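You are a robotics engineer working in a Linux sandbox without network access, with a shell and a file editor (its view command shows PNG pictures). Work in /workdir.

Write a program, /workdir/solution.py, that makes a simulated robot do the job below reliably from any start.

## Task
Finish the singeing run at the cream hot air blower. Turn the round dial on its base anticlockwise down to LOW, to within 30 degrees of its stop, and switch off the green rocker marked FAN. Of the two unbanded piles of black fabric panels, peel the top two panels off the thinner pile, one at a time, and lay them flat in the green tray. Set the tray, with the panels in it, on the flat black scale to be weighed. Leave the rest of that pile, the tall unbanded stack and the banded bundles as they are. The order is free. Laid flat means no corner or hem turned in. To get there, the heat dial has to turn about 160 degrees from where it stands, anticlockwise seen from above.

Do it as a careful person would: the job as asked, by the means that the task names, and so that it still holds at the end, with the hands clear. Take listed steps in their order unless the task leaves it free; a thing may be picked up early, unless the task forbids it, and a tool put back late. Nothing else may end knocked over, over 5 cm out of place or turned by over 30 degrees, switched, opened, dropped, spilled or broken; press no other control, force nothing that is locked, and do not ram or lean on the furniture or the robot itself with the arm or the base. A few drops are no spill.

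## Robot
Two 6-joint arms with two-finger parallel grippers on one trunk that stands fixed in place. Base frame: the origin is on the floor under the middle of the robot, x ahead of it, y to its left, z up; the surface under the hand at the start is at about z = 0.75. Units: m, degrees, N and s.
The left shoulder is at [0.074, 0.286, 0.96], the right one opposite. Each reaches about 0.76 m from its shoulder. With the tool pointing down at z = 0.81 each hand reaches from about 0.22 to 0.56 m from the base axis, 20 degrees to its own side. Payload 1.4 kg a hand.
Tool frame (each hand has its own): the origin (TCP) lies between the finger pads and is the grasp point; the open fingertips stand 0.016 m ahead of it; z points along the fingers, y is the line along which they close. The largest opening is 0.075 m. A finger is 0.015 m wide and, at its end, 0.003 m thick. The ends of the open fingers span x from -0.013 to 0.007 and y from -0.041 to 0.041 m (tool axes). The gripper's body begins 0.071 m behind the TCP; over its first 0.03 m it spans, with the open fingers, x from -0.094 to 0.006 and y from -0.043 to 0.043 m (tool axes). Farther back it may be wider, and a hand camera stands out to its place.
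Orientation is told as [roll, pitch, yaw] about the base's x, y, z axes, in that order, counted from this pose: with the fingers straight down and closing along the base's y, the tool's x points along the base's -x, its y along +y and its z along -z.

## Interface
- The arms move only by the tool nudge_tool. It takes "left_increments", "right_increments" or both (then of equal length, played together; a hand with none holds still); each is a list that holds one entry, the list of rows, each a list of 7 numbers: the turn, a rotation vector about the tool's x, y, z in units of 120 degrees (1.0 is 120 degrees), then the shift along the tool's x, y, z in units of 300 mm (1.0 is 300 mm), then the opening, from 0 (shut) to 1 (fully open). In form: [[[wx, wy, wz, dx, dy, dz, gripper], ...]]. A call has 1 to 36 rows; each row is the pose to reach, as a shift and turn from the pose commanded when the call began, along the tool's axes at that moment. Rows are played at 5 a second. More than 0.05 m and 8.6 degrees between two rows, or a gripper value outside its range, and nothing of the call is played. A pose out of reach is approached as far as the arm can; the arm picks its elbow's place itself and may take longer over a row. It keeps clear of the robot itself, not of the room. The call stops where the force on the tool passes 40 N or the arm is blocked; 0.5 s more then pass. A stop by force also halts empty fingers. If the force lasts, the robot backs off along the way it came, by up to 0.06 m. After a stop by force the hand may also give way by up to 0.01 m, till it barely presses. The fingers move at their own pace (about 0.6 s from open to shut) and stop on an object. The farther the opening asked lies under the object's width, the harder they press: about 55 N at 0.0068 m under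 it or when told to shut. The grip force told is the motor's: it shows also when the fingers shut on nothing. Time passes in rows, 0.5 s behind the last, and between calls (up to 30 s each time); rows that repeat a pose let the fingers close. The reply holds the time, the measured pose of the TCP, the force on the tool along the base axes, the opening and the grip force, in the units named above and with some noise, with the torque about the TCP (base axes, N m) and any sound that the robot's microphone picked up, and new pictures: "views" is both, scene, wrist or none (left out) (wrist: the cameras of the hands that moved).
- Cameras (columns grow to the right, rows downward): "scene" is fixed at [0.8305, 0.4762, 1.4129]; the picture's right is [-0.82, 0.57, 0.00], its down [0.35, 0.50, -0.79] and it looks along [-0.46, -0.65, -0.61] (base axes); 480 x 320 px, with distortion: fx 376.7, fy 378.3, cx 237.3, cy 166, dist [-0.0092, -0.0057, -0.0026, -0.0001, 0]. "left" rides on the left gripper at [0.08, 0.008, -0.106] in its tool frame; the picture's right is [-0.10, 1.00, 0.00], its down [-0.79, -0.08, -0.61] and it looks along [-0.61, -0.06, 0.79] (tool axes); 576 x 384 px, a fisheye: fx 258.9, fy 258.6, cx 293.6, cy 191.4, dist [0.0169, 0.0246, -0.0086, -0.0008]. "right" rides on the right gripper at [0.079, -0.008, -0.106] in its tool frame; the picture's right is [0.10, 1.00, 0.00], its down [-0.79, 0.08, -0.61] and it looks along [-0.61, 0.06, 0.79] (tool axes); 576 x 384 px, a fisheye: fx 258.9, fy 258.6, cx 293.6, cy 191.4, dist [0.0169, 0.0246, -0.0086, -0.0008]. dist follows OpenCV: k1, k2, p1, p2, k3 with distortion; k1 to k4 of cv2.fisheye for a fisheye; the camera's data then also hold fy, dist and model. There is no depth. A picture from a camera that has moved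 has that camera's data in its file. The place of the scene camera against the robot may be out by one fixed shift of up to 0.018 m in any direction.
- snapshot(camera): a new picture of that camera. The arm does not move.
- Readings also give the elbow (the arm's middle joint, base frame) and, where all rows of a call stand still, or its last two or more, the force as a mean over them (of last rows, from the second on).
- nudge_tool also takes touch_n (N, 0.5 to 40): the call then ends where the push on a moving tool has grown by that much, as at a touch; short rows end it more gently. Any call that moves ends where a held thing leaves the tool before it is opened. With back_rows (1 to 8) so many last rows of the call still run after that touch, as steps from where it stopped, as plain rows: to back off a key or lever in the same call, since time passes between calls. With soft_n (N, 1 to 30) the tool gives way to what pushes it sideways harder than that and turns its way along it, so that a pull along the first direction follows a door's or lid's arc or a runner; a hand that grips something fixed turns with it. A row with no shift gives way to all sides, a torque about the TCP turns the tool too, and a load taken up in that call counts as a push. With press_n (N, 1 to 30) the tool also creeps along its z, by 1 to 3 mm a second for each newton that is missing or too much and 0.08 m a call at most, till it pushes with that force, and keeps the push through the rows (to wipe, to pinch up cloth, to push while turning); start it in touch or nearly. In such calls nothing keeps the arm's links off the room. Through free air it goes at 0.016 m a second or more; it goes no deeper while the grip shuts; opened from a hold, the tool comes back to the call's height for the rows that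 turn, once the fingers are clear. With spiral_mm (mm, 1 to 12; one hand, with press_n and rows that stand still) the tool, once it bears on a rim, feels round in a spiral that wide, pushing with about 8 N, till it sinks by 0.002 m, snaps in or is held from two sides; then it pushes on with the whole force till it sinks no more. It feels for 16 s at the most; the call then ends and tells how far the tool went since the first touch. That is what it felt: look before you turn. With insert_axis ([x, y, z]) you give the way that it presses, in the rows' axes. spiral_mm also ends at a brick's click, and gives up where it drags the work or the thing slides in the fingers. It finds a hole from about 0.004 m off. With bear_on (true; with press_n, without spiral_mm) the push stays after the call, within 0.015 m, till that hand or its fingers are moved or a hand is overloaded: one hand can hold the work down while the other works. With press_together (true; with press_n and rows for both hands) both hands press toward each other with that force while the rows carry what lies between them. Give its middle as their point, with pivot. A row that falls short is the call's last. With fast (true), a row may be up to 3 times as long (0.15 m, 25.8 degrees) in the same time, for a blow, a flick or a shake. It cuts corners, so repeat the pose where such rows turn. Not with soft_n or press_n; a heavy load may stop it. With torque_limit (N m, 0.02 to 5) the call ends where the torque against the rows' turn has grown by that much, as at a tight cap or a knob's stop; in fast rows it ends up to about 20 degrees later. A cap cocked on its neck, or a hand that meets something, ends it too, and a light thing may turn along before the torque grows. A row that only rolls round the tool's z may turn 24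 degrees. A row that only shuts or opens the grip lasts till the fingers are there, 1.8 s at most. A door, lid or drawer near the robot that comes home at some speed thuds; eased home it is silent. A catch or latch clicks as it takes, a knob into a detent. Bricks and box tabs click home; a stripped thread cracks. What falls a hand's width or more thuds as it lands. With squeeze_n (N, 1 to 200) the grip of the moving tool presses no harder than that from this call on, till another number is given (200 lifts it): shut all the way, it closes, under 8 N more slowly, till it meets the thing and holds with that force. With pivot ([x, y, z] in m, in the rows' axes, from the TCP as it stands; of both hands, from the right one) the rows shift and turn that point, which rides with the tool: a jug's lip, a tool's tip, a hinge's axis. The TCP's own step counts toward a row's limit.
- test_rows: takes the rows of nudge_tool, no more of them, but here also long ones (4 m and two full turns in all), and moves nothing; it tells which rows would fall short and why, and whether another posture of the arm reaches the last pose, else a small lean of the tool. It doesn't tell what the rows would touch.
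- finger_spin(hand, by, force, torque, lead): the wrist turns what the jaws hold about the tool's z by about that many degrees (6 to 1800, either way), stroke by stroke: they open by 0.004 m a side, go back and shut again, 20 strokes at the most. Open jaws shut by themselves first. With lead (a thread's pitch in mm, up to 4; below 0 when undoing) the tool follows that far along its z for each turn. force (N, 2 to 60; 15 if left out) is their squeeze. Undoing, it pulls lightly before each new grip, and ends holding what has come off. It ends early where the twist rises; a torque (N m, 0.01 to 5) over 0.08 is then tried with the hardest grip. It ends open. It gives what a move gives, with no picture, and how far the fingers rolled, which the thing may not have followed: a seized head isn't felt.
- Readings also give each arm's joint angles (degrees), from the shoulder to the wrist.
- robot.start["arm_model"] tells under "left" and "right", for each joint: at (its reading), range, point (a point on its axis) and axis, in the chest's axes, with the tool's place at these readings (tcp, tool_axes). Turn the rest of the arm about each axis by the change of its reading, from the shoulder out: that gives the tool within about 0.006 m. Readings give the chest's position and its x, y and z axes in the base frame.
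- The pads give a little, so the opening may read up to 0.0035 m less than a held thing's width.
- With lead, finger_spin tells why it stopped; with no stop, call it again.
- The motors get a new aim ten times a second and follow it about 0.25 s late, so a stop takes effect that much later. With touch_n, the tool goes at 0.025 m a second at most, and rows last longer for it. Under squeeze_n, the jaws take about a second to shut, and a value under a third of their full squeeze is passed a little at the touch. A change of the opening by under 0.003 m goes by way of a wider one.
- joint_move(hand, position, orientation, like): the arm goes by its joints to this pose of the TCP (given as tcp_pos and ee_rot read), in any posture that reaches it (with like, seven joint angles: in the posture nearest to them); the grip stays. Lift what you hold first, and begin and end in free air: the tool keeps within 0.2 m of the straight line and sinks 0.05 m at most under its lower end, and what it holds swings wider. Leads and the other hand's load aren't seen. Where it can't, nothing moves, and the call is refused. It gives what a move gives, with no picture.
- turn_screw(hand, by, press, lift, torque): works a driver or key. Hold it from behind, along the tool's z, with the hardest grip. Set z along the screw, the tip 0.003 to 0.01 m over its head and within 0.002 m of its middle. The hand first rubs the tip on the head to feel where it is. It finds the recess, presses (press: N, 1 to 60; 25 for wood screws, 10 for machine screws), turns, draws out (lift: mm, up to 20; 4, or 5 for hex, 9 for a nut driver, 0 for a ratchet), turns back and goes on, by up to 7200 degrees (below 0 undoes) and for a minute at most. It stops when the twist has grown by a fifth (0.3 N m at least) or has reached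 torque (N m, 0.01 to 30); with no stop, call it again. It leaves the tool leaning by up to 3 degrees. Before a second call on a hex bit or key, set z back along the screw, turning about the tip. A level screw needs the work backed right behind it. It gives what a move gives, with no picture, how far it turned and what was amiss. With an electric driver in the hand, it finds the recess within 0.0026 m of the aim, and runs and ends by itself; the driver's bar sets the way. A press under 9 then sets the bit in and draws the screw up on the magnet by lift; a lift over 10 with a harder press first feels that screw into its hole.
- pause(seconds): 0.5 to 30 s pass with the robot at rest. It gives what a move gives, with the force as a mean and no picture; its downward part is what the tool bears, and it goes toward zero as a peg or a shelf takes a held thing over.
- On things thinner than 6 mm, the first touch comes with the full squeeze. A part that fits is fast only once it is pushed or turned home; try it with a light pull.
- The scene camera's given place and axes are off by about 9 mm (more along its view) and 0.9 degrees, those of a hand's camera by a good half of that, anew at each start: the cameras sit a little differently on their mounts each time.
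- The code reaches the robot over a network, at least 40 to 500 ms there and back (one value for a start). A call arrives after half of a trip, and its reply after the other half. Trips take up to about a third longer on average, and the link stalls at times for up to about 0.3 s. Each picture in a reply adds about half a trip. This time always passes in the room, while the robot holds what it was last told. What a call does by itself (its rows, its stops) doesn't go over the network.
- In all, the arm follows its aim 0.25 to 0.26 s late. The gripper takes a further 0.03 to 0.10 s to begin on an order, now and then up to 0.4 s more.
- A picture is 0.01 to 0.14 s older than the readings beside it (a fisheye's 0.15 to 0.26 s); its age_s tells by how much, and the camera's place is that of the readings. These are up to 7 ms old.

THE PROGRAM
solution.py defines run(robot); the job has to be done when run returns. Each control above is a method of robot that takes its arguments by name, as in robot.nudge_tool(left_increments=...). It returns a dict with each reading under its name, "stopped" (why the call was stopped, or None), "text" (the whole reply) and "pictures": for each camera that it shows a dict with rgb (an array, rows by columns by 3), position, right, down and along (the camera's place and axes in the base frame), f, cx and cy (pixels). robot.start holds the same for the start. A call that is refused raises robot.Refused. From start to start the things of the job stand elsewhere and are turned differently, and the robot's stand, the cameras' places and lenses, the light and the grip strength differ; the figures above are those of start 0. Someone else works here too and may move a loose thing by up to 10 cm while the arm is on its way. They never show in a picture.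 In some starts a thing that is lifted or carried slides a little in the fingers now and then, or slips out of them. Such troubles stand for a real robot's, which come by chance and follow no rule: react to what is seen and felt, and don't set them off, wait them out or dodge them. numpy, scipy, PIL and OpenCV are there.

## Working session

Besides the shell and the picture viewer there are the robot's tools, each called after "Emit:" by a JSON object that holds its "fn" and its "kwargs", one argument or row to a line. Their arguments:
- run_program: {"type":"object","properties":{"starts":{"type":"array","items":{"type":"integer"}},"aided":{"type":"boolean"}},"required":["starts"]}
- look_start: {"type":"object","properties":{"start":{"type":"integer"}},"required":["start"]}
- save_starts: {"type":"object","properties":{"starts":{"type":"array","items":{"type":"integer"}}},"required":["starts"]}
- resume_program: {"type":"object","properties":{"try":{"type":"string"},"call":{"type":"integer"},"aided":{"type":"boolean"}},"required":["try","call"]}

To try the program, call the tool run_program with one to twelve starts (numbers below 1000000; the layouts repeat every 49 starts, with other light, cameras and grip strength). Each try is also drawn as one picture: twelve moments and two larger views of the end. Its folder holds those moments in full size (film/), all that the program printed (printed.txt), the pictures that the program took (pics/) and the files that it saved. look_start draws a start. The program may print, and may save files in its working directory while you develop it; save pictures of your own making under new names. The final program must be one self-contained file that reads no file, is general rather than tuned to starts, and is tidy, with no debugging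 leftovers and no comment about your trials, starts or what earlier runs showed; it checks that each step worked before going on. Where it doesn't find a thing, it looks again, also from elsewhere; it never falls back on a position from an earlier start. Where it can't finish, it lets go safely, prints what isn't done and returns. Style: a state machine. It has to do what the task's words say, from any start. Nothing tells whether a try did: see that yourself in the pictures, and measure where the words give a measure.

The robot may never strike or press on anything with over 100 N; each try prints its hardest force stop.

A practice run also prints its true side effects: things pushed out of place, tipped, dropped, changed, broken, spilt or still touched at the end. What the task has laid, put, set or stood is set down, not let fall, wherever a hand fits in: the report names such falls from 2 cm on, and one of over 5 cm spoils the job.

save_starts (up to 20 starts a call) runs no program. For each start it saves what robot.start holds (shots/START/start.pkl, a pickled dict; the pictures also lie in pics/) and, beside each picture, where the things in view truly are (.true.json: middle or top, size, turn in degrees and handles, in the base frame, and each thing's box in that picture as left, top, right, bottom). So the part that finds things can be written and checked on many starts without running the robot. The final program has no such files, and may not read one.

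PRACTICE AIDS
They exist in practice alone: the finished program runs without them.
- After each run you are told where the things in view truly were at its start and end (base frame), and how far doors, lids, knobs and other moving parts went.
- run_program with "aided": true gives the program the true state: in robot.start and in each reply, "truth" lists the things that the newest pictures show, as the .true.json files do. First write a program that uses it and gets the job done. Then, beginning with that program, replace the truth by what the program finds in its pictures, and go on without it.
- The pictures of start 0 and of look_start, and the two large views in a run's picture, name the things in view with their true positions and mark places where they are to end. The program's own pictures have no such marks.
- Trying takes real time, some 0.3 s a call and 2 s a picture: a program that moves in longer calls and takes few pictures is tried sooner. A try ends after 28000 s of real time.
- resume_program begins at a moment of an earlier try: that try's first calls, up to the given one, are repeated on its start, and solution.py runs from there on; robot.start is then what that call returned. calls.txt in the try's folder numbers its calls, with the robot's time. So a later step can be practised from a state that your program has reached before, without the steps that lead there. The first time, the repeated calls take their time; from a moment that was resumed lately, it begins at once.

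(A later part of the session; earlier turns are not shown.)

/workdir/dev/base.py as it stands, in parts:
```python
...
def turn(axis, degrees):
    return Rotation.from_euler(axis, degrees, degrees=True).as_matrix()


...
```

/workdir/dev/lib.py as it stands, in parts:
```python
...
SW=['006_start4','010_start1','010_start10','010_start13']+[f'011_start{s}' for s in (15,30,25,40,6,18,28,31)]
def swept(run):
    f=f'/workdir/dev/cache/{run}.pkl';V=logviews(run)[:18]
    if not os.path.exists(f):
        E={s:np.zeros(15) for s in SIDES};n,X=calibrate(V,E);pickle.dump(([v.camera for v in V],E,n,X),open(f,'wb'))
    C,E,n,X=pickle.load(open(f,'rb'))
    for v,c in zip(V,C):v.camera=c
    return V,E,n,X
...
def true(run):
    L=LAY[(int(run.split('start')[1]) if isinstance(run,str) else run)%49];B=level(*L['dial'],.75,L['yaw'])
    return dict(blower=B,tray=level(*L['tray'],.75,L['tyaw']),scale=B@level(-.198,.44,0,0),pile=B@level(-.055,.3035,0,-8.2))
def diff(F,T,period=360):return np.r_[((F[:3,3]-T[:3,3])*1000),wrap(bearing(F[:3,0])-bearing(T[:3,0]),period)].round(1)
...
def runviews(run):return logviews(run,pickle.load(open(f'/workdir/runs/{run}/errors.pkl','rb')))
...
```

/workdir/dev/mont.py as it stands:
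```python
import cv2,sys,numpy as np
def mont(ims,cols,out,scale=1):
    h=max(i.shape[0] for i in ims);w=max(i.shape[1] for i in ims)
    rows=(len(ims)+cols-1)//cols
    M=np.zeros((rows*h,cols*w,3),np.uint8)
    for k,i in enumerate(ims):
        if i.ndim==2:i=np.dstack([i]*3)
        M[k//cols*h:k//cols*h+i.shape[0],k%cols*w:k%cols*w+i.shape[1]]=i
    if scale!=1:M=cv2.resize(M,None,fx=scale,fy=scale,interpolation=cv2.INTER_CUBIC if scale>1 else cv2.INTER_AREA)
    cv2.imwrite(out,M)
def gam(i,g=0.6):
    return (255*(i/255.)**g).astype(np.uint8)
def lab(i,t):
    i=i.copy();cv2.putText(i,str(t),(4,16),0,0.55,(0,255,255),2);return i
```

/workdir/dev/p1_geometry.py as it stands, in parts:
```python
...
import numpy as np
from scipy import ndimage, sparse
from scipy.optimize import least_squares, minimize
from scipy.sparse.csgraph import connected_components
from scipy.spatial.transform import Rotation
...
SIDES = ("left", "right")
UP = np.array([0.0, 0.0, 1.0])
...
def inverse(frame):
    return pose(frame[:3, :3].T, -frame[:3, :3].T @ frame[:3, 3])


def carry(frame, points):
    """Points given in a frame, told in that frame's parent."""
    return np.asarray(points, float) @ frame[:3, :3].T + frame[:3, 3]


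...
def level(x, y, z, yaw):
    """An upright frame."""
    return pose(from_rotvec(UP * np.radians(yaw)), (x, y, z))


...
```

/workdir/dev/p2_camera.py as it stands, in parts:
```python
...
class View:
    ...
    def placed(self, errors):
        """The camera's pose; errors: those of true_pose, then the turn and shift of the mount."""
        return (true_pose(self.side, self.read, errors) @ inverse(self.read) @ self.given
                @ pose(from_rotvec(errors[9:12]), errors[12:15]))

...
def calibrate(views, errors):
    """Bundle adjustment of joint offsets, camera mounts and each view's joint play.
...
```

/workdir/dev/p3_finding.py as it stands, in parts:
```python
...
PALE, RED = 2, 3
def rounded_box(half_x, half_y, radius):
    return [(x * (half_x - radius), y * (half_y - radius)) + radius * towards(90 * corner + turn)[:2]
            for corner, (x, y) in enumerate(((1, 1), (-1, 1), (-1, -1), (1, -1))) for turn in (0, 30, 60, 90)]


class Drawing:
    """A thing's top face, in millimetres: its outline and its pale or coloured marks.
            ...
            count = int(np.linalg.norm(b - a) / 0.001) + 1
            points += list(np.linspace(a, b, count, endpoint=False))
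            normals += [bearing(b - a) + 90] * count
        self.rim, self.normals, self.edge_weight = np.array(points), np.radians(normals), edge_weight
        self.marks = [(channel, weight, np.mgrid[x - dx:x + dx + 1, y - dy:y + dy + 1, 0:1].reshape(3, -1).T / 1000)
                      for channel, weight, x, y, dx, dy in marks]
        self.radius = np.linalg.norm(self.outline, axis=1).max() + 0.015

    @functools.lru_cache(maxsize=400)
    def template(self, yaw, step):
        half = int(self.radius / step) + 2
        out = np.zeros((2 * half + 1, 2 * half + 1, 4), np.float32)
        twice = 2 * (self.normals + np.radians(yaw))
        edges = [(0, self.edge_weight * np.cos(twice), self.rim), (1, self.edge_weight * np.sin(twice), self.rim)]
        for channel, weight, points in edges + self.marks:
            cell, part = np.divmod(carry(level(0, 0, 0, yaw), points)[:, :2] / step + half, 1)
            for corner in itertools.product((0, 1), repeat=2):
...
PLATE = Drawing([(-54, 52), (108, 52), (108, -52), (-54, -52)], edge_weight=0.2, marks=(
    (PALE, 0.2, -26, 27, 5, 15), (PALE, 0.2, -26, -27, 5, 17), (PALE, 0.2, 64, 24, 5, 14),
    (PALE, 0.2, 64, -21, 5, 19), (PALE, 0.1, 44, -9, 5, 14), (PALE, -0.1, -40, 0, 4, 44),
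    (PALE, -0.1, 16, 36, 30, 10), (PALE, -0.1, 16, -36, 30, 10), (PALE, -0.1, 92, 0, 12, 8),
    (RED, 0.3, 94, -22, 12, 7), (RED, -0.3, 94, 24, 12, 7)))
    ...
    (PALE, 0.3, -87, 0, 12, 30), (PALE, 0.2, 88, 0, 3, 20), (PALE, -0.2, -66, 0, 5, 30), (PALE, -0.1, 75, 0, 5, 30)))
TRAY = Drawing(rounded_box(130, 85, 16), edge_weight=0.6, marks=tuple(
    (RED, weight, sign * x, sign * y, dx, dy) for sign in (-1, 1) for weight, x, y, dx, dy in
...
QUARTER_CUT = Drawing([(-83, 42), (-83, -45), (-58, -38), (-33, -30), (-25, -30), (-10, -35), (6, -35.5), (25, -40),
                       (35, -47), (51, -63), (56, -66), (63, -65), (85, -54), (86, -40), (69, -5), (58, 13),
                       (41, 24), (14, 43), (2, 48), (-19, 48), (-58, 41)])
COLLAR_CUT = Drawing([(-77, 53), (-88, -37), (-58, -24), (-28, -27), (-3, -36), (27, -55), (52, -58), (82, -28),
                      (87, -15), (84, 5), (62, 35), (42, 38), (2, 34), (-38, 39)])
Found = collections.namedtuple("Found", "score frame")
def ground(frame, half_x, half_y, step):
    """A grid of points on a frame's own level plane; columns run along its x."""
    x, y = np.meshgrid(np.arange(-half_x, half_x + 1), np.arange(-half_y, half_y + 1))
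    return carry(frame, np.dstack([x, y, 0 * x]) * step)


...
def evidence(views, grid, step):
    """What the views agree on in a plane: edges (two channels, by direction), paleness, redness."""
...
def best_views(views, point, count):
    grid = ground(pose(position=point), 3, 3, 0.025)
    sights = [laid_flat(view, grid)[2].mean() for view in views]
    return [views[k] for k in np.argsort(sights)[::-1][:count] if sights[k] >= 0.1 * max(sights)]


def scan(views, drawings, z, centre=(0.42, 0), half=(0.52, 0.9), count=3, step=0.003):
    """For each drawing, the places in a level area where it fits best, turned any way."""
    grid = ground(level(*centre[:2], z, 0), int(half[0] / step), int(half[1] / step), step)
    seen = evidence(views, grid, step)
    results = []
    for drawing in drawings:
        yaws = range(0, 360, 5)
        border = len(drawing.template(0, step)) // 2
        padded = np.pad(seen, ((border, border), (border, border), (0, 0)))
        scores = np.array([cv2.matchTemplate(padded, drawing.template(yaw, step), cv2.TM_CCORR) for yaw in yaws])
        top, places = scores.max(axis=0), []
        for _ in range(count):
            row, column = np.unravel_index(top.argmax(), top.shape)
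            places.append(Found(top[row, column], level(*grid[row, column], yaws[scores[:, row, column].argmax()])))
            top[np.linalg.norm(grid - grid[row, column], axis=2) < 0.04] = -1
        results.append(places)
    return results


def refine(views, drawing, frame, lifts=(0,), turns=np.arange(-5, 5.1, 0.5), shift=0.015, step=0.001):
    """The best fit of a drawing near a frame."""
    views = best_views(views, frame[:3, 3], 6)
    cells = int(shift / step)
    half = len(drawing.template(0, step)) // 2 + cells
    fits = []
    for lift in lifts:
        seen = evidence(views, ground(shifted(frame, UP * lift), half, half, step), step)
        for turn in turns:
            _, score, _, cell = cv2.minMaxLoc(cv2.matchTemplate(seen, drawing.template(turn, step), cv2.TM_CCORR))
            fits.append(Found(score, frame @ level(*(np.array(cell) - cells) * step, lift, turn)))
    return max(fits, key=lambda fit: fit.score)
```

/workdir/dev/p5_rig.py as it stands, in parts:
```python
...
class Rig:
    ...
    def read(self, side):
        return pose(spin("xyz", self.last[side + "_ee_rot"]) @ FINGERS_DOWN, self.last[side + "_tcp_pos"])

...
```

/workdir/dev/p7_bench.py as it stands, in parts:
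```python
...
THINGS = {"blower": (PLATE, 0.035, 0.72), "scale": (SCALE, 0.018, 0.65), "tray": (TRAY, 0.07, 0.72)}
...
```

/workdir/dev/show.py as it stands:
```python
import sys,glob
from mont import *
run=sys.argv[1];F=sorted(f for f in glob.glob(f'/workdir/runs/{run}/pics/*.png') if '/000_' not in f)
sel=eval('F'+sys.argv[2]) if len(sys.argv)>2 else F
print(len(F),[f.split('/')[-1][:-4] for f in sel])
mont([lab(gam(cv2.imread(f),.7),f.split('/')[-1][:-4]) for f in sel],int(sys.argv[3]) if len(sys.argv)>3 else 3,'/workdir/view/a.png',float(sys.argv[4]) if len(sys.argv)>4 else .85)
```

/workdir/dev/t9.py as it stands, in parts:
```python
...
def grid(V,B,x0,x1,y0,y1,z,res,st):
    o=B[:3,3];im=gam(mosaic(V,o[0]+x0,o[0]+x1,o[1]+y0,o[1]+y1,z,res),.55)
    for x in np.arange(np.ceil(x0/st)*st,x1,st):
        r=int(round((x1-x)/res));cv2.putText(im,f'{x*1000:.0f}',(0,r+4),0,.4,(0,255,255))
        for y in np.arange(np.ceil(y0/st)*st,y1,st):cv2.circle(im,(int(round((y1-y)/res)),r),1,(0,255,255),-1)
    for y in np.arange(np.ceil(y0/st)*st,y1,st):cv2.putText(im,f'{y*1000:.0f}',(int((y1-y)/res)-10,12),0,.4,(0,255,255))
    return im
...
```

Emit:
{"fn": "run_program", "kwargs": {
  "starts": [24],
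  "aided": true
}}

```text
start 24: the program ran to its end; ended at 219 s after 116 calls; force stops 0; side effects: none; picture: runs/014_start24/film.png
truly, at the start (base frame, m): heat dial middle [0.618, -0.19, 0.797], turned to 60.0 degrees (shut -110.0, open 110.0); black quarter panel middle [0.649, 0.102, 0.767], its own corners [[0.569, 0.155, 0.767], [0.557, 0.072, 0.767], [0.728, 0.051, 0.767], [0.709, 0.116, 0.767]], 100% lying open; done tray top [0.391, -0.01, 0.754], turned 85.0 degrees; black quarter panel middle [0.652, 0.101, 0.765], its own corners [[0.568, 0.146, 0.765], [0.564, 0.062, 0.765], [0.737, 0.058, 0.765], [0.711, 0.121, 0.765]], 100% lying open; green tray middle [0.391, -0.01, 0.785], turned 85.0 degrees; kitchen scale pan top [0.438, 0.25, 0.768], turned -90.0 degrees; fan switch middle [0.712, -0.166, 0.788], turned to 12.0 degrees (shut -12.0, open 12.0); kitchen scale tare button middle [0.334, 0.195, 0.769], slid to -0.0 (shut 0.0, open 0.002); kitchen scale middle [0.42, 0.25, 0.759], turned -90.0 degrees; bag of panels middle [0.456, -0.729, 0.785]; banded black bundle middle [0.65, 0.247, 0.788], turned -90.0 degrees; empty plastic bag middle [0.265, -0.65, 0.636], its own corners [[0.243, -0.588, 0.563], [0.244, -0.714, 0.563], [0.289, -0.716, 0.563], [0.294, -0.583, 0.564]], 24% lying open; black quarter panel middle [0.65, 0.1, 0.762], its own corners [[0.567, 0.148, 0.762], [0.56, 0.064, 0.762], [0.733, 0.054, 0.762], [0.709, 0.118, 0.762]], 100% lying open; black quarter panel middle [0.651, 0.1, 0.764], its own corners [[0.569, 0.148, 0.763], [0.561, 0.065, 0.763], [0.734, 0.053, 0.764], [0.711, 0.117, 0.764]], 100% lying open; black quarter panel middle [0.65, 0.1, 0.758], its own corners [[0.568, 0.149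, 0.758], [0.56, 0.065, 0.758], [0.733, 0.053, 0.758], [0.71, 0.117, 0.758]], 100% lying open; black quarter panel middle [0.652, 0.1, 0.755], its own corners [[0.57, 0.149, 0.754], [0.562, 0.066, 0.755], [0.734, 0.053, 0.754], [0.712, 0.117, 0.755]], 100% lying open
truly, at the end (base frame, m): heat dial middle [0.618, -0.19, 0.797], turned to -97.7 degrees (shut -110.0, open 110.0); black quarter panel middle [0.649, 0.102, 0.767], its own corners [[0.569, 0.155, 0.767], [0.557, 0.072, 0.767], [0.728, 0.051, 0.767], [0.709, 0.116, 0.767]], 100% lying open; done tray top [0.391, -0.01, 0.754], turned 85.0 degrees; black quarter panel middle [0.652, 0.101, 0.765], its own corners [[0.568, 0.146, 0.765], [0.564, 0.062, 0.765], [0.737, 0.058, 0.765], [0.711, 0.121, 0.765]], 100% lying open; green tray middle [0.391, -0.01, 0.785], turned 85.0 degrees; kitchen scale pan top [0.438, 0.25, 0.768], turned -90.0 degrees; fan switch middle [0.713, -0.166, 0.788], turned to 12.0 degrees (shut -12.0, open 12.0)
truly, parts that move: heat dial turns from -110 (shut) to 110 (open) degrees: 60 at the start, -97.7 to 60 on the way, -97.7 at the end; fan switch turns from -12 (shut) to 12 (open) degrees: 12 at the start, 12 to 12 on the way, 12 at the end; kitchen scale tare button slides from 0 (shut) to 2 (open) mm: -0 at the start, -0 to -0 on the way, -0 at the end; blower head turns from -12 (shut) to 20 (open) degrees: 0.1 at the start, 0.1 to 0.1 on the way, 0.1 at the end; heater switch turns from -12 (shut) to 12 (open) degrees: -12 at the start, -12 to -12 on the way, -12 at the end
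```

```bash
cd /workdir/dev; cut -c1-200 ../runs/014_start24/out.txt; python3 show.py 014_start24 "[18:-2]" 3 .9
```

```text
True
[ 0.624 -0.191  0.785] [0.618, -0.19, 0.785] [array([ 0.5859, -0.2669,  0.9853]), array([ 0.5836, -0.0421,  0.9346])]
0.011006307988369546 right 35 -35.0
hover #53 p=[ 0.6024 -0.175   0.8262] err=[-0.5  1.2 -4.1] F=[5.8, 2.7, -0.6] gap=0.05 g=0.0 dq [ 0.2  0.5 -0.1 -0.1  0.3  0.4]
down #58 p=[ 0.6183 -0.1884  0.8126] err=[-2.8  1.1  2.8] F=[-6.3, -2.2, 0.5] gap=0.05 g=0.1 dq [ 0.2 -0.9  1.   0.   0.2  0.6]
settled #62 p=[ 0.6199 -0.1881  0.7984] err=[ 3.5  1.6 -0.4] F=[-3.8, -1.3, -1.0] gap=0.05 g=0.0 dq [ 0.1  0.4 -0.5 -0.6  0.2  0.1]
grip #63 p=[ 0.6168 -0.1895  0.7985] err=[ 0.4  0.2 -0.4] F=[4.7, 3.1, 1.3] gap=0.0295 g=18.0 dq [ 0.1  0.4 -0.7  0.5  0.3  0.2]
turned #66 p=[ 0.6168 -0.1903  0.7985] err=[ 1.4  3.2 -0.4] F=[7.3, 2.0, 0.5] gap=0.0295 g=18.4 dq [ 0.3  0.4 -0.7  0.2  0.3  0.7]
20.4 [0.04, 0.01, -0.09]
down #68 p=[ 0.6167 -0.1913  0.8027] err=[ 0.3 -1.6  3.8] F=[-11.2, -4.3, 0.5] gap=0.0507 g=0.1 dq [-0.3 -0.8  0.7 -0.4 -0.5 -0.3]
settled #69 p=[ 0.6202 -0.187   0.8014] err=[ 1.2 -0.8  3.6] F=[-11.9, -4.1, 1.0] gap=0.0507 g=0.1 dq [-0.2 -0.5  0.2 -0.1 -0.5 -0.2]
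grip #70 p=[ 0.6193 -0.1888  0.802 ] err=[ 0.3 -2.6  4.2] F=[-2.3, -2.0, 1.5] gap=0.0295 g=21.0 dq [-0.2 -0.5  0.   0.4  0.1 -0.3]
turned #71 p=[ 0.6209 -0.1895  0.8017] err=[2.9 0.4 3.9] F=[3.7, 1.6, 1.3] gap=0.0295 g=21.0 dq [ 0.1 -0.  -0.7  0.3  0.5  0.5]
-18.7 [-0.03, 0.06, -0.09]
down #73 p=[ 0.6199 -0.1874  0.8022] err=[ 0.9 -1.2  4.5] F=[-9.8, -4.6, 0.4] gap=0.0495 g=0.1 dq [-0.2 -1.   1.1 -0.9 -0.4 -0.3]
settled #73 p=[ 0.6199 -0.1874  0.8022] err=[ 0.9 -1.2  4.5] F=[-9.8, -4.6, 0.4] gap=0.0495 g=0.1 dq [-0.2 -1.   1.1 -0.9 -0.4 -0.3]
grip #74 p=[ 0.6194 -0.189   0.8024] err=[ 0.4 -2.8  4.6] F=[-2.0, -3.1, 1.3] gap=0.0297 g=19.5 dq [-0.2 -0.6  0.2  0.2  0.1 -0.4]
turned #75 p=[ 0.621  -0.1898  0.8024] err=[3.  0.1 4.6] F=[6.3, 3.0, 2.2] gap=0.0297 g=20.1 dq [ 0.1 -0.1 -0.8  0.4  0.6  0.5]
-58.1 [-0.03, -0.02, -0.11]
down #77 p=[ 0.6205 -0.1879  0.8027] err=[ 1.5 -1.7  4.9] F=[1.2, 0.0, 0.5] gap=0.0498 g=0.2 dq [-0.3 -1.2  1.4 -1.3 -0.5 -0.5]
settled #78 p=[ 0.6203 -0.1873  0.8025] err=[ 2.5 -1.2  5.9] F=[-0.4, -0.8, 2.1] gap=0.0498 g=0.0 dq [-0.3 -0.9  0.7 -0.8 -0.5 -0.5]
grip #79 p=[ 0.6185 -0.1883  0.8014] err=[ 0.7 -2.2  4.8] F=[-6.2, -3.9, 1.0] gap=0.0295 g=19.4 dq [-0.3 -0.5 -0.2  0.6 -0.2 -0. ]
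turned #80 p=[ 0.6196 -0.1892  0.8015] err=[2.7 0.6 4.8] F=[5.1, 1.8, 1.9] gap=0.0295 g=20.2 dq [ 0.1 -0.1 -0.9  0.7  0.6  0.8]
-97.5 [0.07, 0.04, -0.09]
-97.7
0.01865601652375764 right (50, 75) -30.0
hover #89 p=[ 0.6995 -0.16    0.8141] err=[-0.4  2.1  6. ] F=[-2.7, -1.3, 1.1] gap=0.0001 g=38.7 dq [ 0.1 -0.8  0.3  0.3 -0.2  0.1]
press #92 p=[ 0.6999 -0.1602  0.809 ] err=[-0.1  1.9  5.9] F=[-3.8, -1.2, 1.7] gap=0.0001 g=38.2 dq [ 0.1 -0.7  0.1  0.5 -0.3  0.1]
12.0
press #93 p=[ 0.7003 -0.1602  0.8055] err=[0.4 1.9 7.3] F=[-7.2, -1.3, 1.9] gap=0.0001 g=38.7 dq [ 0.1 -0.9  0.1  0.4 -0.2  0.1]
12.0
press #94 p=[ 0.7011 -0.16    0.8012] err=[1.1 2.1 8.1] F=[-4.8, -1.3, 2.4] gap=0.0001 g=38.1 dq [ 0.1 -0.9  0.1  0.1 -0.2  0. ]
12.0
press #95 p=[ 0.7024 -0.1595  0.8004] err=[ 2.5  2.5 12.3] F=[-10.4, -2.9, 3.2] gap=0.0001 g=38.7 dq [ 0.1 -1.2 -0.1  0.3 -0.2  0.1]
12.0
press #96 p=[ 0.7054 -0.1583  0.7993] err=[ 5.4  3.8 16.1] F=[-5.2, -1.1, 3.5] gap=0.0001 g=38.7 dq [ 0.1 -1.3 -0.  -0.6 -0.2  0.1]
12.0
press #97 p=[ 0.7076 -0.1578  0.7982] err=[ 7.6  4.3 20. ] F=[-7.5, -1.7, 2.7] gap=0.0001 g=38.6 dq [ 0.1 -1.4 -0.3 -0.8 -0.2  0.2]
12.0
press #98 p=[ 0.711  -0.1569  0.7973] err=[11.   5.2 24.1] F=[0.3, 0.6, 2.0] gap=0.0001 g=38.5 dq [ 0.1 -1.4 -1.  -1.  -0.1  0.2]
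12.0
left hand would fall short: row 1 (row 1: joint 4 at its end (1 is at the shoulder); short by 0.089 m and 0.0 degrees; no clear posture reaches the last pose from here)
29 ['059_right', '064_right', '070_right', '080_right', '105_right', '112_right', '123_right', '128_right', '132_right']
```

View /workdir/view/a.png

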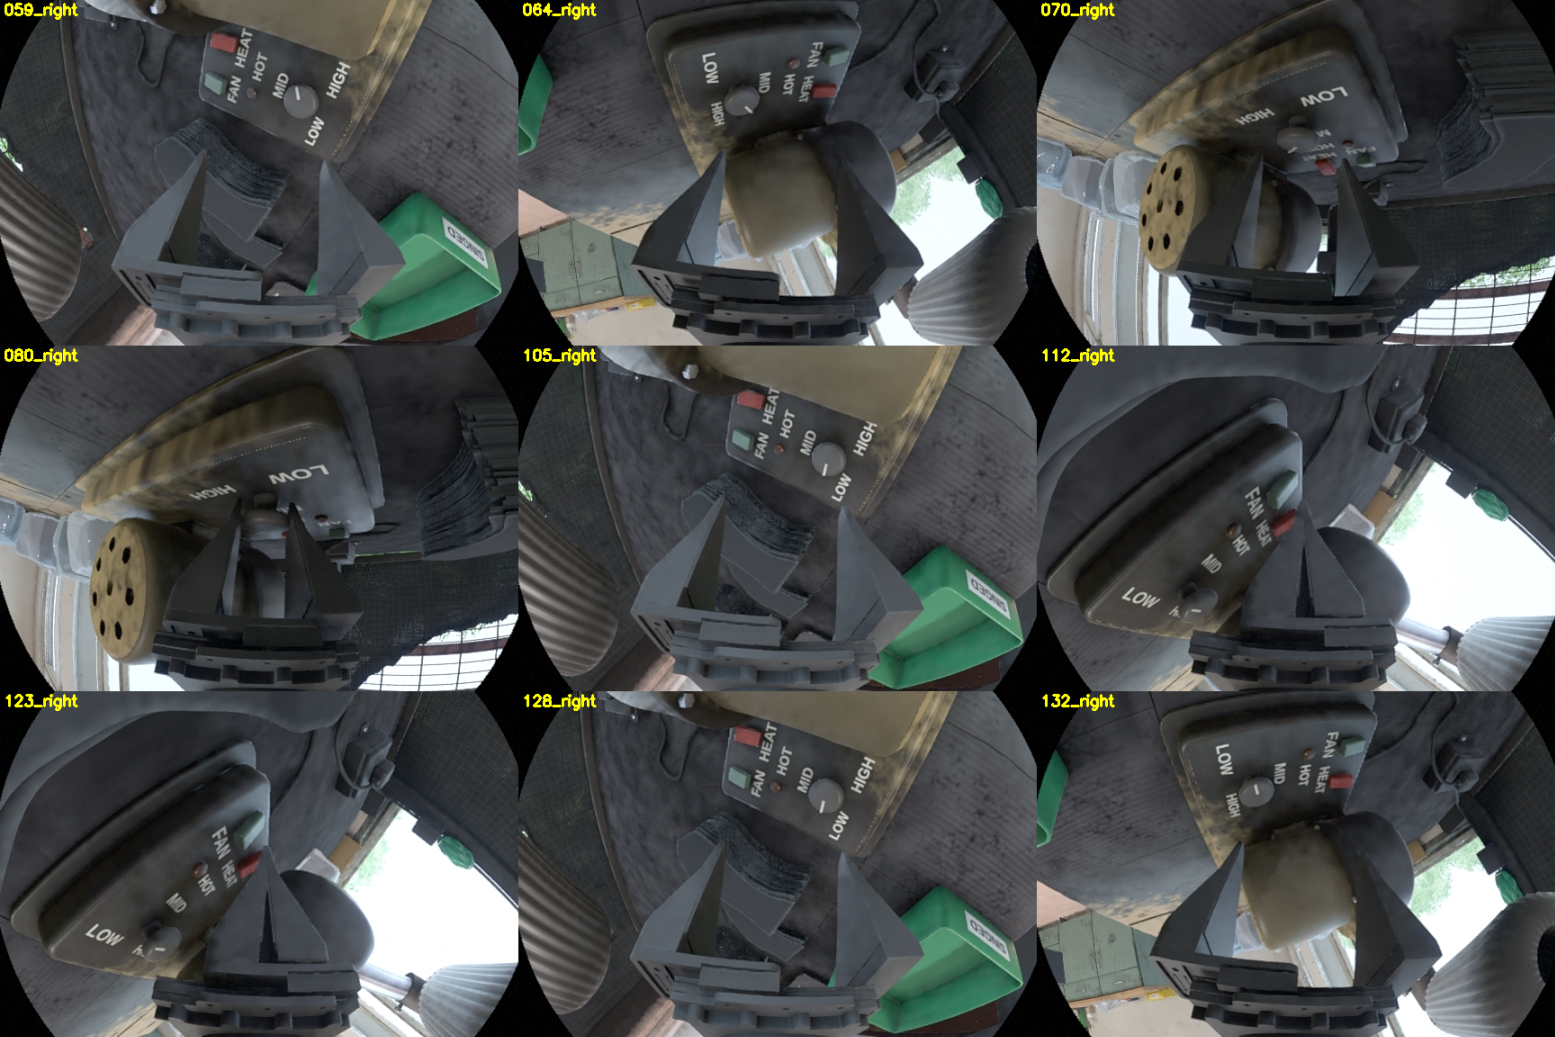

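```bash
cd /workdir/dev; cat > t8.py <<'E'
from lib import *
for run in ('014_start24','012_start0','012_start15'):
    V=runviews(run);T=true(run)['blower']@level(0,0,.035,0)
    if run[-2:]=='24':V=V[:-2]
    for rep in range(3):
        print(run,rep,'sweep',diff(refine(V[:18],PLATE,T,np.arange(-.008,.0081,.002)).frame,T),'pair',diff(refine(V[18:20],PLATE,T,np.arange(-.008,.0081,.002)).frame,T),[diff(refine([v],PLATE,T).frame,T)[:2].tolist() for v in V[18:]])
        if rep==2:break
        E={s:np.zeros(15) for s in SIDES};n,X=calibrate(V[:20] if rep==0 else V,E)
        if rep==0:
            for v in V[20:]:v.camera=v.placed(E[v.side])
        print(n,np.degrees(E['right'][:6]),E['right'][6:9]*1000,np.degrees(E['right'][9:12]),E['right'][12:]*1000)
E
python3 t8.py
```

```text
014_start24 0 sweep [ 5.  0. -2.  0.] pair [ 8.  1. -4. -1.] [[6.0, -2.0], [6.0, 4.0], [5.0, 0.0], [2.0, 0.0], [6.0, 1.0], [6.0, 10.0], [6.0, 9.0], [7.0, -2.0], [6.0, 4.0]]
{'left': 898, 'right': 1626} [-0.191  0.285  0.068  1.348 -1.076  1.651] [ 7.689 -1.37   3.297] [-0.375  0.02   0.115] [-0.159 -5.235 -3.625]
014_start24 1 sweep [ 5.  0. -2.  0.] pair [ 6.  1. -2.  0.] [[6.0, 0.0], [5.0, 3.0], [5.0, 0.0], [2.0, -1.0], [6.0, 1.0], [5.0, 10.0], [6.0, 8.0], [6.0, -2.0], [6.0, 4.0]]
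{'left': 902, 'right': 3604} [-0.162  0.266  0.291  1.118 -1.162  1.629] [ 7.898 -1.545  3.749] [-0.344  0.016  0.117] [-0.163 -4.908 -3.927]
014_start24 2 sweep [ 6.  1. -2.  0.] pair [5. 1. 0. 0.] [[5.0, 1.0], [5.0, 3.0], [3.0, 2.0], [0.0, 1.0], [6.0, 0.0], [5.0, 12.0], [4.0, 12.0], [6.0, 0.0], [5.0, 3.0]]
012_start0 0 sweep [ 1.  2. -2. -1.] pair [ 1. -2.  0.  0.] [[1.0, -2.0], [2.0, 0.0], [0.0, 3.0], [-12.0, 0.0], [6.0, 0.0]]
{'left': 1264, 'right': 1530} [ 0.25   0.384  0.588  2.413  0.682 -1.229] [13.231  2.093  4.008] [ 0.297 -0.202 -0.104] [-2.775 -5.274 -1.959]
012_start0 1 sweep [ 2.   1.  -2.  -0.5] pair [1. 0. 0. 0.] [[1.0, 0.0], [1.0, 2.0], [0.0, 3.0], [-12.0, 0.0], [6.0, 0.0]]
{'left': 1262, 'right': 1682} [ 0.259  0.481  0.618  2.337  0.678 -1.208] [13.166  1.579  4.736] [ 0.26  -0.165 -0.106] [-2.705 -5.805 -1.928]
012_start0 2 sweep [ 2.   1.  -2.  -0.5] pair [ 2.  0. -2.  0.] [[2.0, 0.0], [1.0, 3.0], [0.0, 2.0], [-13.0, 0.0], [2.0, -1.0]]
012_start15 0 sweep [-2.8 -2.8  4.  -1. ] pair [ 0.7 -2.1  8.  -0.5] [[2.1, -4.9], [2.1, -4.9], [2.8, -5.7], [4.2, -4.2], [0.7, -6.4]]
{'left': 1317, 'right': 1309} [0.075 0.171 0.353 2.172 1.607 1.286] [9.78  3.598 2.012] [ 0.633  0.171 -0.209] [ 7.694  4.964 -0.113]
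012_start15 1 sweep [-1.4 -1.4  6.  -1. ] pair [-0.7 -2.1  6.  -1.5] [[0.0, -4.2], [0.0, -4.2], [2.8, -5.7], [4.9, -4.9], [-0.7, -6.4]]
{'left': 1317, 'right': 2534} [0.072 0.18  0.344 2.181 1.612 1.292] [9.724 3.635 2.159] [ 0.65   0.165 -0.207] [7.578 4.738 0.045]
012_start15 2 sweep [-1.4 -1.4  6.  -1. ] pair [-0.7 -2.1  6.  -1.5] [[0.0, -4.2], [0.0, -4.2], [1.4, -7.1], [3.5, -4.9], [0.0, -4.2]]
```

```bash
cd /workdir/dev; python3 - <<'E'
s=open('p3_finding.py').read()
a=s.index("def scan(");b=s.index("def refine(")
s=s[:a]+'''class Slices:
    """The evidence in level planes at several heights, for a search at every place and turn."""

    STEP = 0.0035

    def __init__(self, views, heights, centre=(0.42, 0), half=(0.55, 0.94)):
        cells = [int(length / self.STEP) for length in half]
        self.heights = np.array(heights)
        self.grid = ground(level(*centre[:2], 0, 0), *cells, self.STEP)
        self.size = [fft.next_fast_len(length + 30, True) for length in self.grid.shape[:2]]
        self.spectra = np.array([self._spectrum(evidence(views, self.grid + z * UP, self.STEP)) for z in heights])

    def _spectrum(self, image):
        return fft.rfft2(image.transpose(2, 0, 1), self.size)

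    def find(self, drawing, count, near=None):
        """The best places for a drawing, at all heights or in the planes near one."""
        chosen = np.s_[:] if near is None else np.abs(self.heights - near) < 0.012
        heights, spectra = self.heights[chosen], self.spectra[chosen]
        rows, columns = self.grid.shape[:2]
        top, yaws = np.zeros((2, len(heights), rows, columns), np.float32)
        for yaw in range(0, 360, 5):
            template = drawing.template(yaw, self.STEP)
            scores = fft.irfft2(np.sum(spectra * self._spectrum(template).conj(), axis=1), self.size)
            scores = np.roll(scores, len(template) // 2, (1, 2))[:, :rows, :columns]
            yaws[scores > top] = yaw
            top = np.maximum(top, scores)
        places = []
        for _ in range(count):
            best = np.unravel_index(top.argmax(), top.shape)
            places.append(Found(top[best], level(*self.grid[best[1:]][:2], heights[best[0]], yaws[best])))
            top[:, np.linalg.norm(self.grid - self.grid[best[1:]], axis=2) < 0.08] = -1
        return places


'''+s[b:]
s=s.replace("@functools.lru_cache(maxsize=400)","@functools.lru_cache(maxsize=200)")
s=s.replace('''TRAY = Drawing(''','''KNOB = Drawing(rounded_box(14, 14, 13), edge_weight=0.5, marks=(
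    (PALE, 1.0, 8, 0, 4, 1), (PALE, -0.4, 7, 6, 4, 2), (PALE, -0.4, 7, -6, 4, 2), (PALE, -0.2, -6, 0, 4, 8)))
TRAY = Drawing(''')
s+='''

def is_banded(views, top):
    """Whether a pale line runs across the top of a pile."""
    pale = evidence(best_views(views, top[:3, 3], 6), ground(top, 50, 35, 0.002), 0.002)[25:50, 15:65, PALE]
    return np.median(ndimage.maximum_filter1d(pale, 5, axis=1), axis=0).max() > 0.45
'''
open('p3_finding.py','w').write(s)
s=open('p1_geometry.py').read()
s=s.replace("from scipy import ndimage, sparse\nfrom scipy.optimize import least_squares, minimize\n","from scipy import fft, ndimage, sparse\n")
open('p1_geometry.py','w').write(s)
E
sed -i "s/^SW=.*/SW=['006_start4','010_start1','010_start10','010_start13','012_start15']+[f'011_start{s}' for s in (30,25,40,6,18,28,31)]/" lib.py
cat > t10.py <<'E'
from lib import *
for run in SW[2:]:
    V,E,n,X=swept(run);T=true(run);t=time.time()
    S=Slices(V,.757+.01*np.arange(8));t1=time.time()-t;o=''
    for name,(D,h,_) in THINGS.items():o+=f" {name} {np.array([p.score for p in S.find(D,2,.75+h)]).round(2)}"
    o+='\n    '
    for D,n in ((QUARTER_CUT,6),(COLLAR_CUT,2)):
        for p in S.find(D,n):
            f=refine(V,D,p.frame,(-.004,-.002,0,.002,.004),range(-4,5,2),.008,.002)
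            pale=evidence(best_views(V,f.frame[:3,3],6),ground(f.frame,50,35,.002),.002)[25:50,15:65,PALE]
            x=carry(inverse(T['blower']),f.frame[:3,3])*1000
            o+=f"{p.score:.2f}/{f.score:.2f} y{x[1]:.0f} z{x[2]:.0f} b{np.median(ndimage.maximum_filter1d(pale,5,axis=1),axis=0).max():.2f} | "
    print(run,round(t1),round(time.time()-t),o)
E
python3 t10.py
```

```text
010_start10 3 9  blower [1.06 0.59] scale [1.08 0.52] tray [0.86 0.48]
    0.63/0.63 y683 z65 b0.91 | 0.62/0.60 y446 z77 b0.92 | 0.55/0.58 y303 z19 b0.13 | 0.54/0.58 y565 z71 b0.90 | 0.35/0.28 y20 z25 b0.74 | 0.34/0.33 y156 z61 b0.06 | 0.50/0.52 y157 z61 b0.01 | 0.41/0.37 y198 z71 b0.05 | 
010_start13 3 8  blower [0.96 0.58] scale [1.12 0.47] tray [0.86 0.39]
    0.65/0.64 y685 z67 b0.85 | 0.63/0.62 y447 z79 b0.89 | 0.53/0.54 y571 z73 b0.89 | 0.52/0.56 y304 z19 b0.22 | 0.38/0.31 y825 z9 b0.27 | 0.35/0.33 y708 z3 b0.12 | 0.50/0.49 y156 z61 b0.02 | 0.45/0.41 y881 z5 b0.31 | 
012_start15 3 9  blower [1.02 0.5 ] scale [1.09 0.47] tray [0.82 0.36]
    0.59/0.58 y439 z77 b0.88 | 0.57/0.53 y677 z61 b0.75 | 0.55/0.56 y296 z19 b0.06 | 0.49/0.48 y566 z65 b0.82 | 0.37/0.36 y149 z63 b0.21 | 0.37/0.35 y52 z27 b0.45 | 0.59/0.62 y158 z65 b0.21 | 0.43/0.38 y9 z39 b0.91 | 
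011_start30 3 9  blower [1.06 0.55] scale [0.47 0.46] tray [0.9  0.37]
    0.61/0.61 y450 z75 b0.92 | 0.59/0.62 y305 z19 b0.16 | 0.51/0.50 y686 z65 b0.80 | 0.46/0.48 y576 z65 b0.88 | 0.38/0.29 y30 z17 b0.09 | 0.37/0.36 y158 z59 b0.11 | 0.56/0.63 y166 z61 b0.13 | 0.38/0.35 y21 z33 b0.93 | 
011_start25 3 9  blower [1.07 0.52] scale [1.06 0.52] tray [0.86 0.44]
    0.61/0.63 y682 z61 b0.92 | 0.57/0.59 y445 z75 b0.92 | 0.57/0.56 y564 z67 b0.92 | 0.52/0.57 y301 z15 b0.18 | 0.37/0.34 y154 z59 b0.11 | 0.36/0.31 y368 z49 b0.24 | 0.52/0.53 y164 z61 b0.11 | 0.40/0.36 y18 z35 b0.92 | 
011_start40 3 9  blower [1.05 0.53] scale [1.12 0.53] tray [0.84 0.42]
    0.63/0.62 y682 z61 b0.89 | 0.59/0.56 y444 z75 b0.89 | 0.54/0.54 y567 z67 b0.89 | 0.51/0.51 y300 z17 b0.11 | 0.39/0.35 y422 z51 b0.19 | 0.34/0.32 y153 z63 b0.13 | 0.51/0.59 y162 z61 b0.13 | 0.39/0.38 y229 z71 b0.14 | 
011_start6 3 8  blower [0.87 0.54] scale [1.11 0.52] tray [0.88 0.51]
    0.59/0.60 y446 z75 b0.92 | 0.59/0.61 y686 z61 b0.87 | 0.56/0.60 y303 z17 b0.30 | 0.51/0.56 y569 z67 b0.84 | 0.39/0.35 y-60 z9 b0.17 | 0.38/0.32 y-518 z73 b0.21 | 0.51/0.60 y165 z61 b0.14 | 0.41/0.37 y441 z15 b0.35 | 
011_start18 3 8  blower [1.06 0.54] scale [1.11 0.53] tray [0.89 0.46]
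    0.63/0.63 y686 z61 b0.89 | 0.58/0.57 y569 z65 b0.84 | 0.57/0.60 y447 z73 b0.90 | 0.55/0.58 y305 z15 b0.27 | 0.36/0.31 y372 z47 b0.25 | 0.35/0.36 y-279 z3 b0.40 | 0.54/0.58 y164 z59 b0.24 | 0.40/0.36 y21 z29 b0.93 | 
011_start28 3 9  blower [1.08 0.52] scale [1.09 0.52] tray [0.84 0.46]
    0.60/0.59 y682 z63 b0.87 | 0.57/0.55 y445 z77 b0.89 | 0.53/0.54 y568 z69 b0.90 | 0.52/0.54 y301 z17 b0.20 | 0.35/0.32 y-285 z3 b0.43 | 0.34/0.31 y389 z77 b0.25 | 0.48/0.50 y164 z61 b0.10 | 0.41/0.41 y188 z71 b0.05 | 
011_start31 3 9  blower [0.96 0.65] scale [1.06 0.54] tray [0.84 0.47]
    0.62/0.62 y440 z73 b0.91 | 0.60/0.63 y679 z61 b0.90 | 0.56/0.57 y565 z67 b0.89 | 0.55/0.59 y298 z15 b0.33 | 0.34/0.31 y759 z67 b0.40 | 0.34/0.32 y155 z59 b0.13 | 0.52/0.57 y161 z61 b0.12 | 0.39/0.35 y14 z35 b0.91 | 
```

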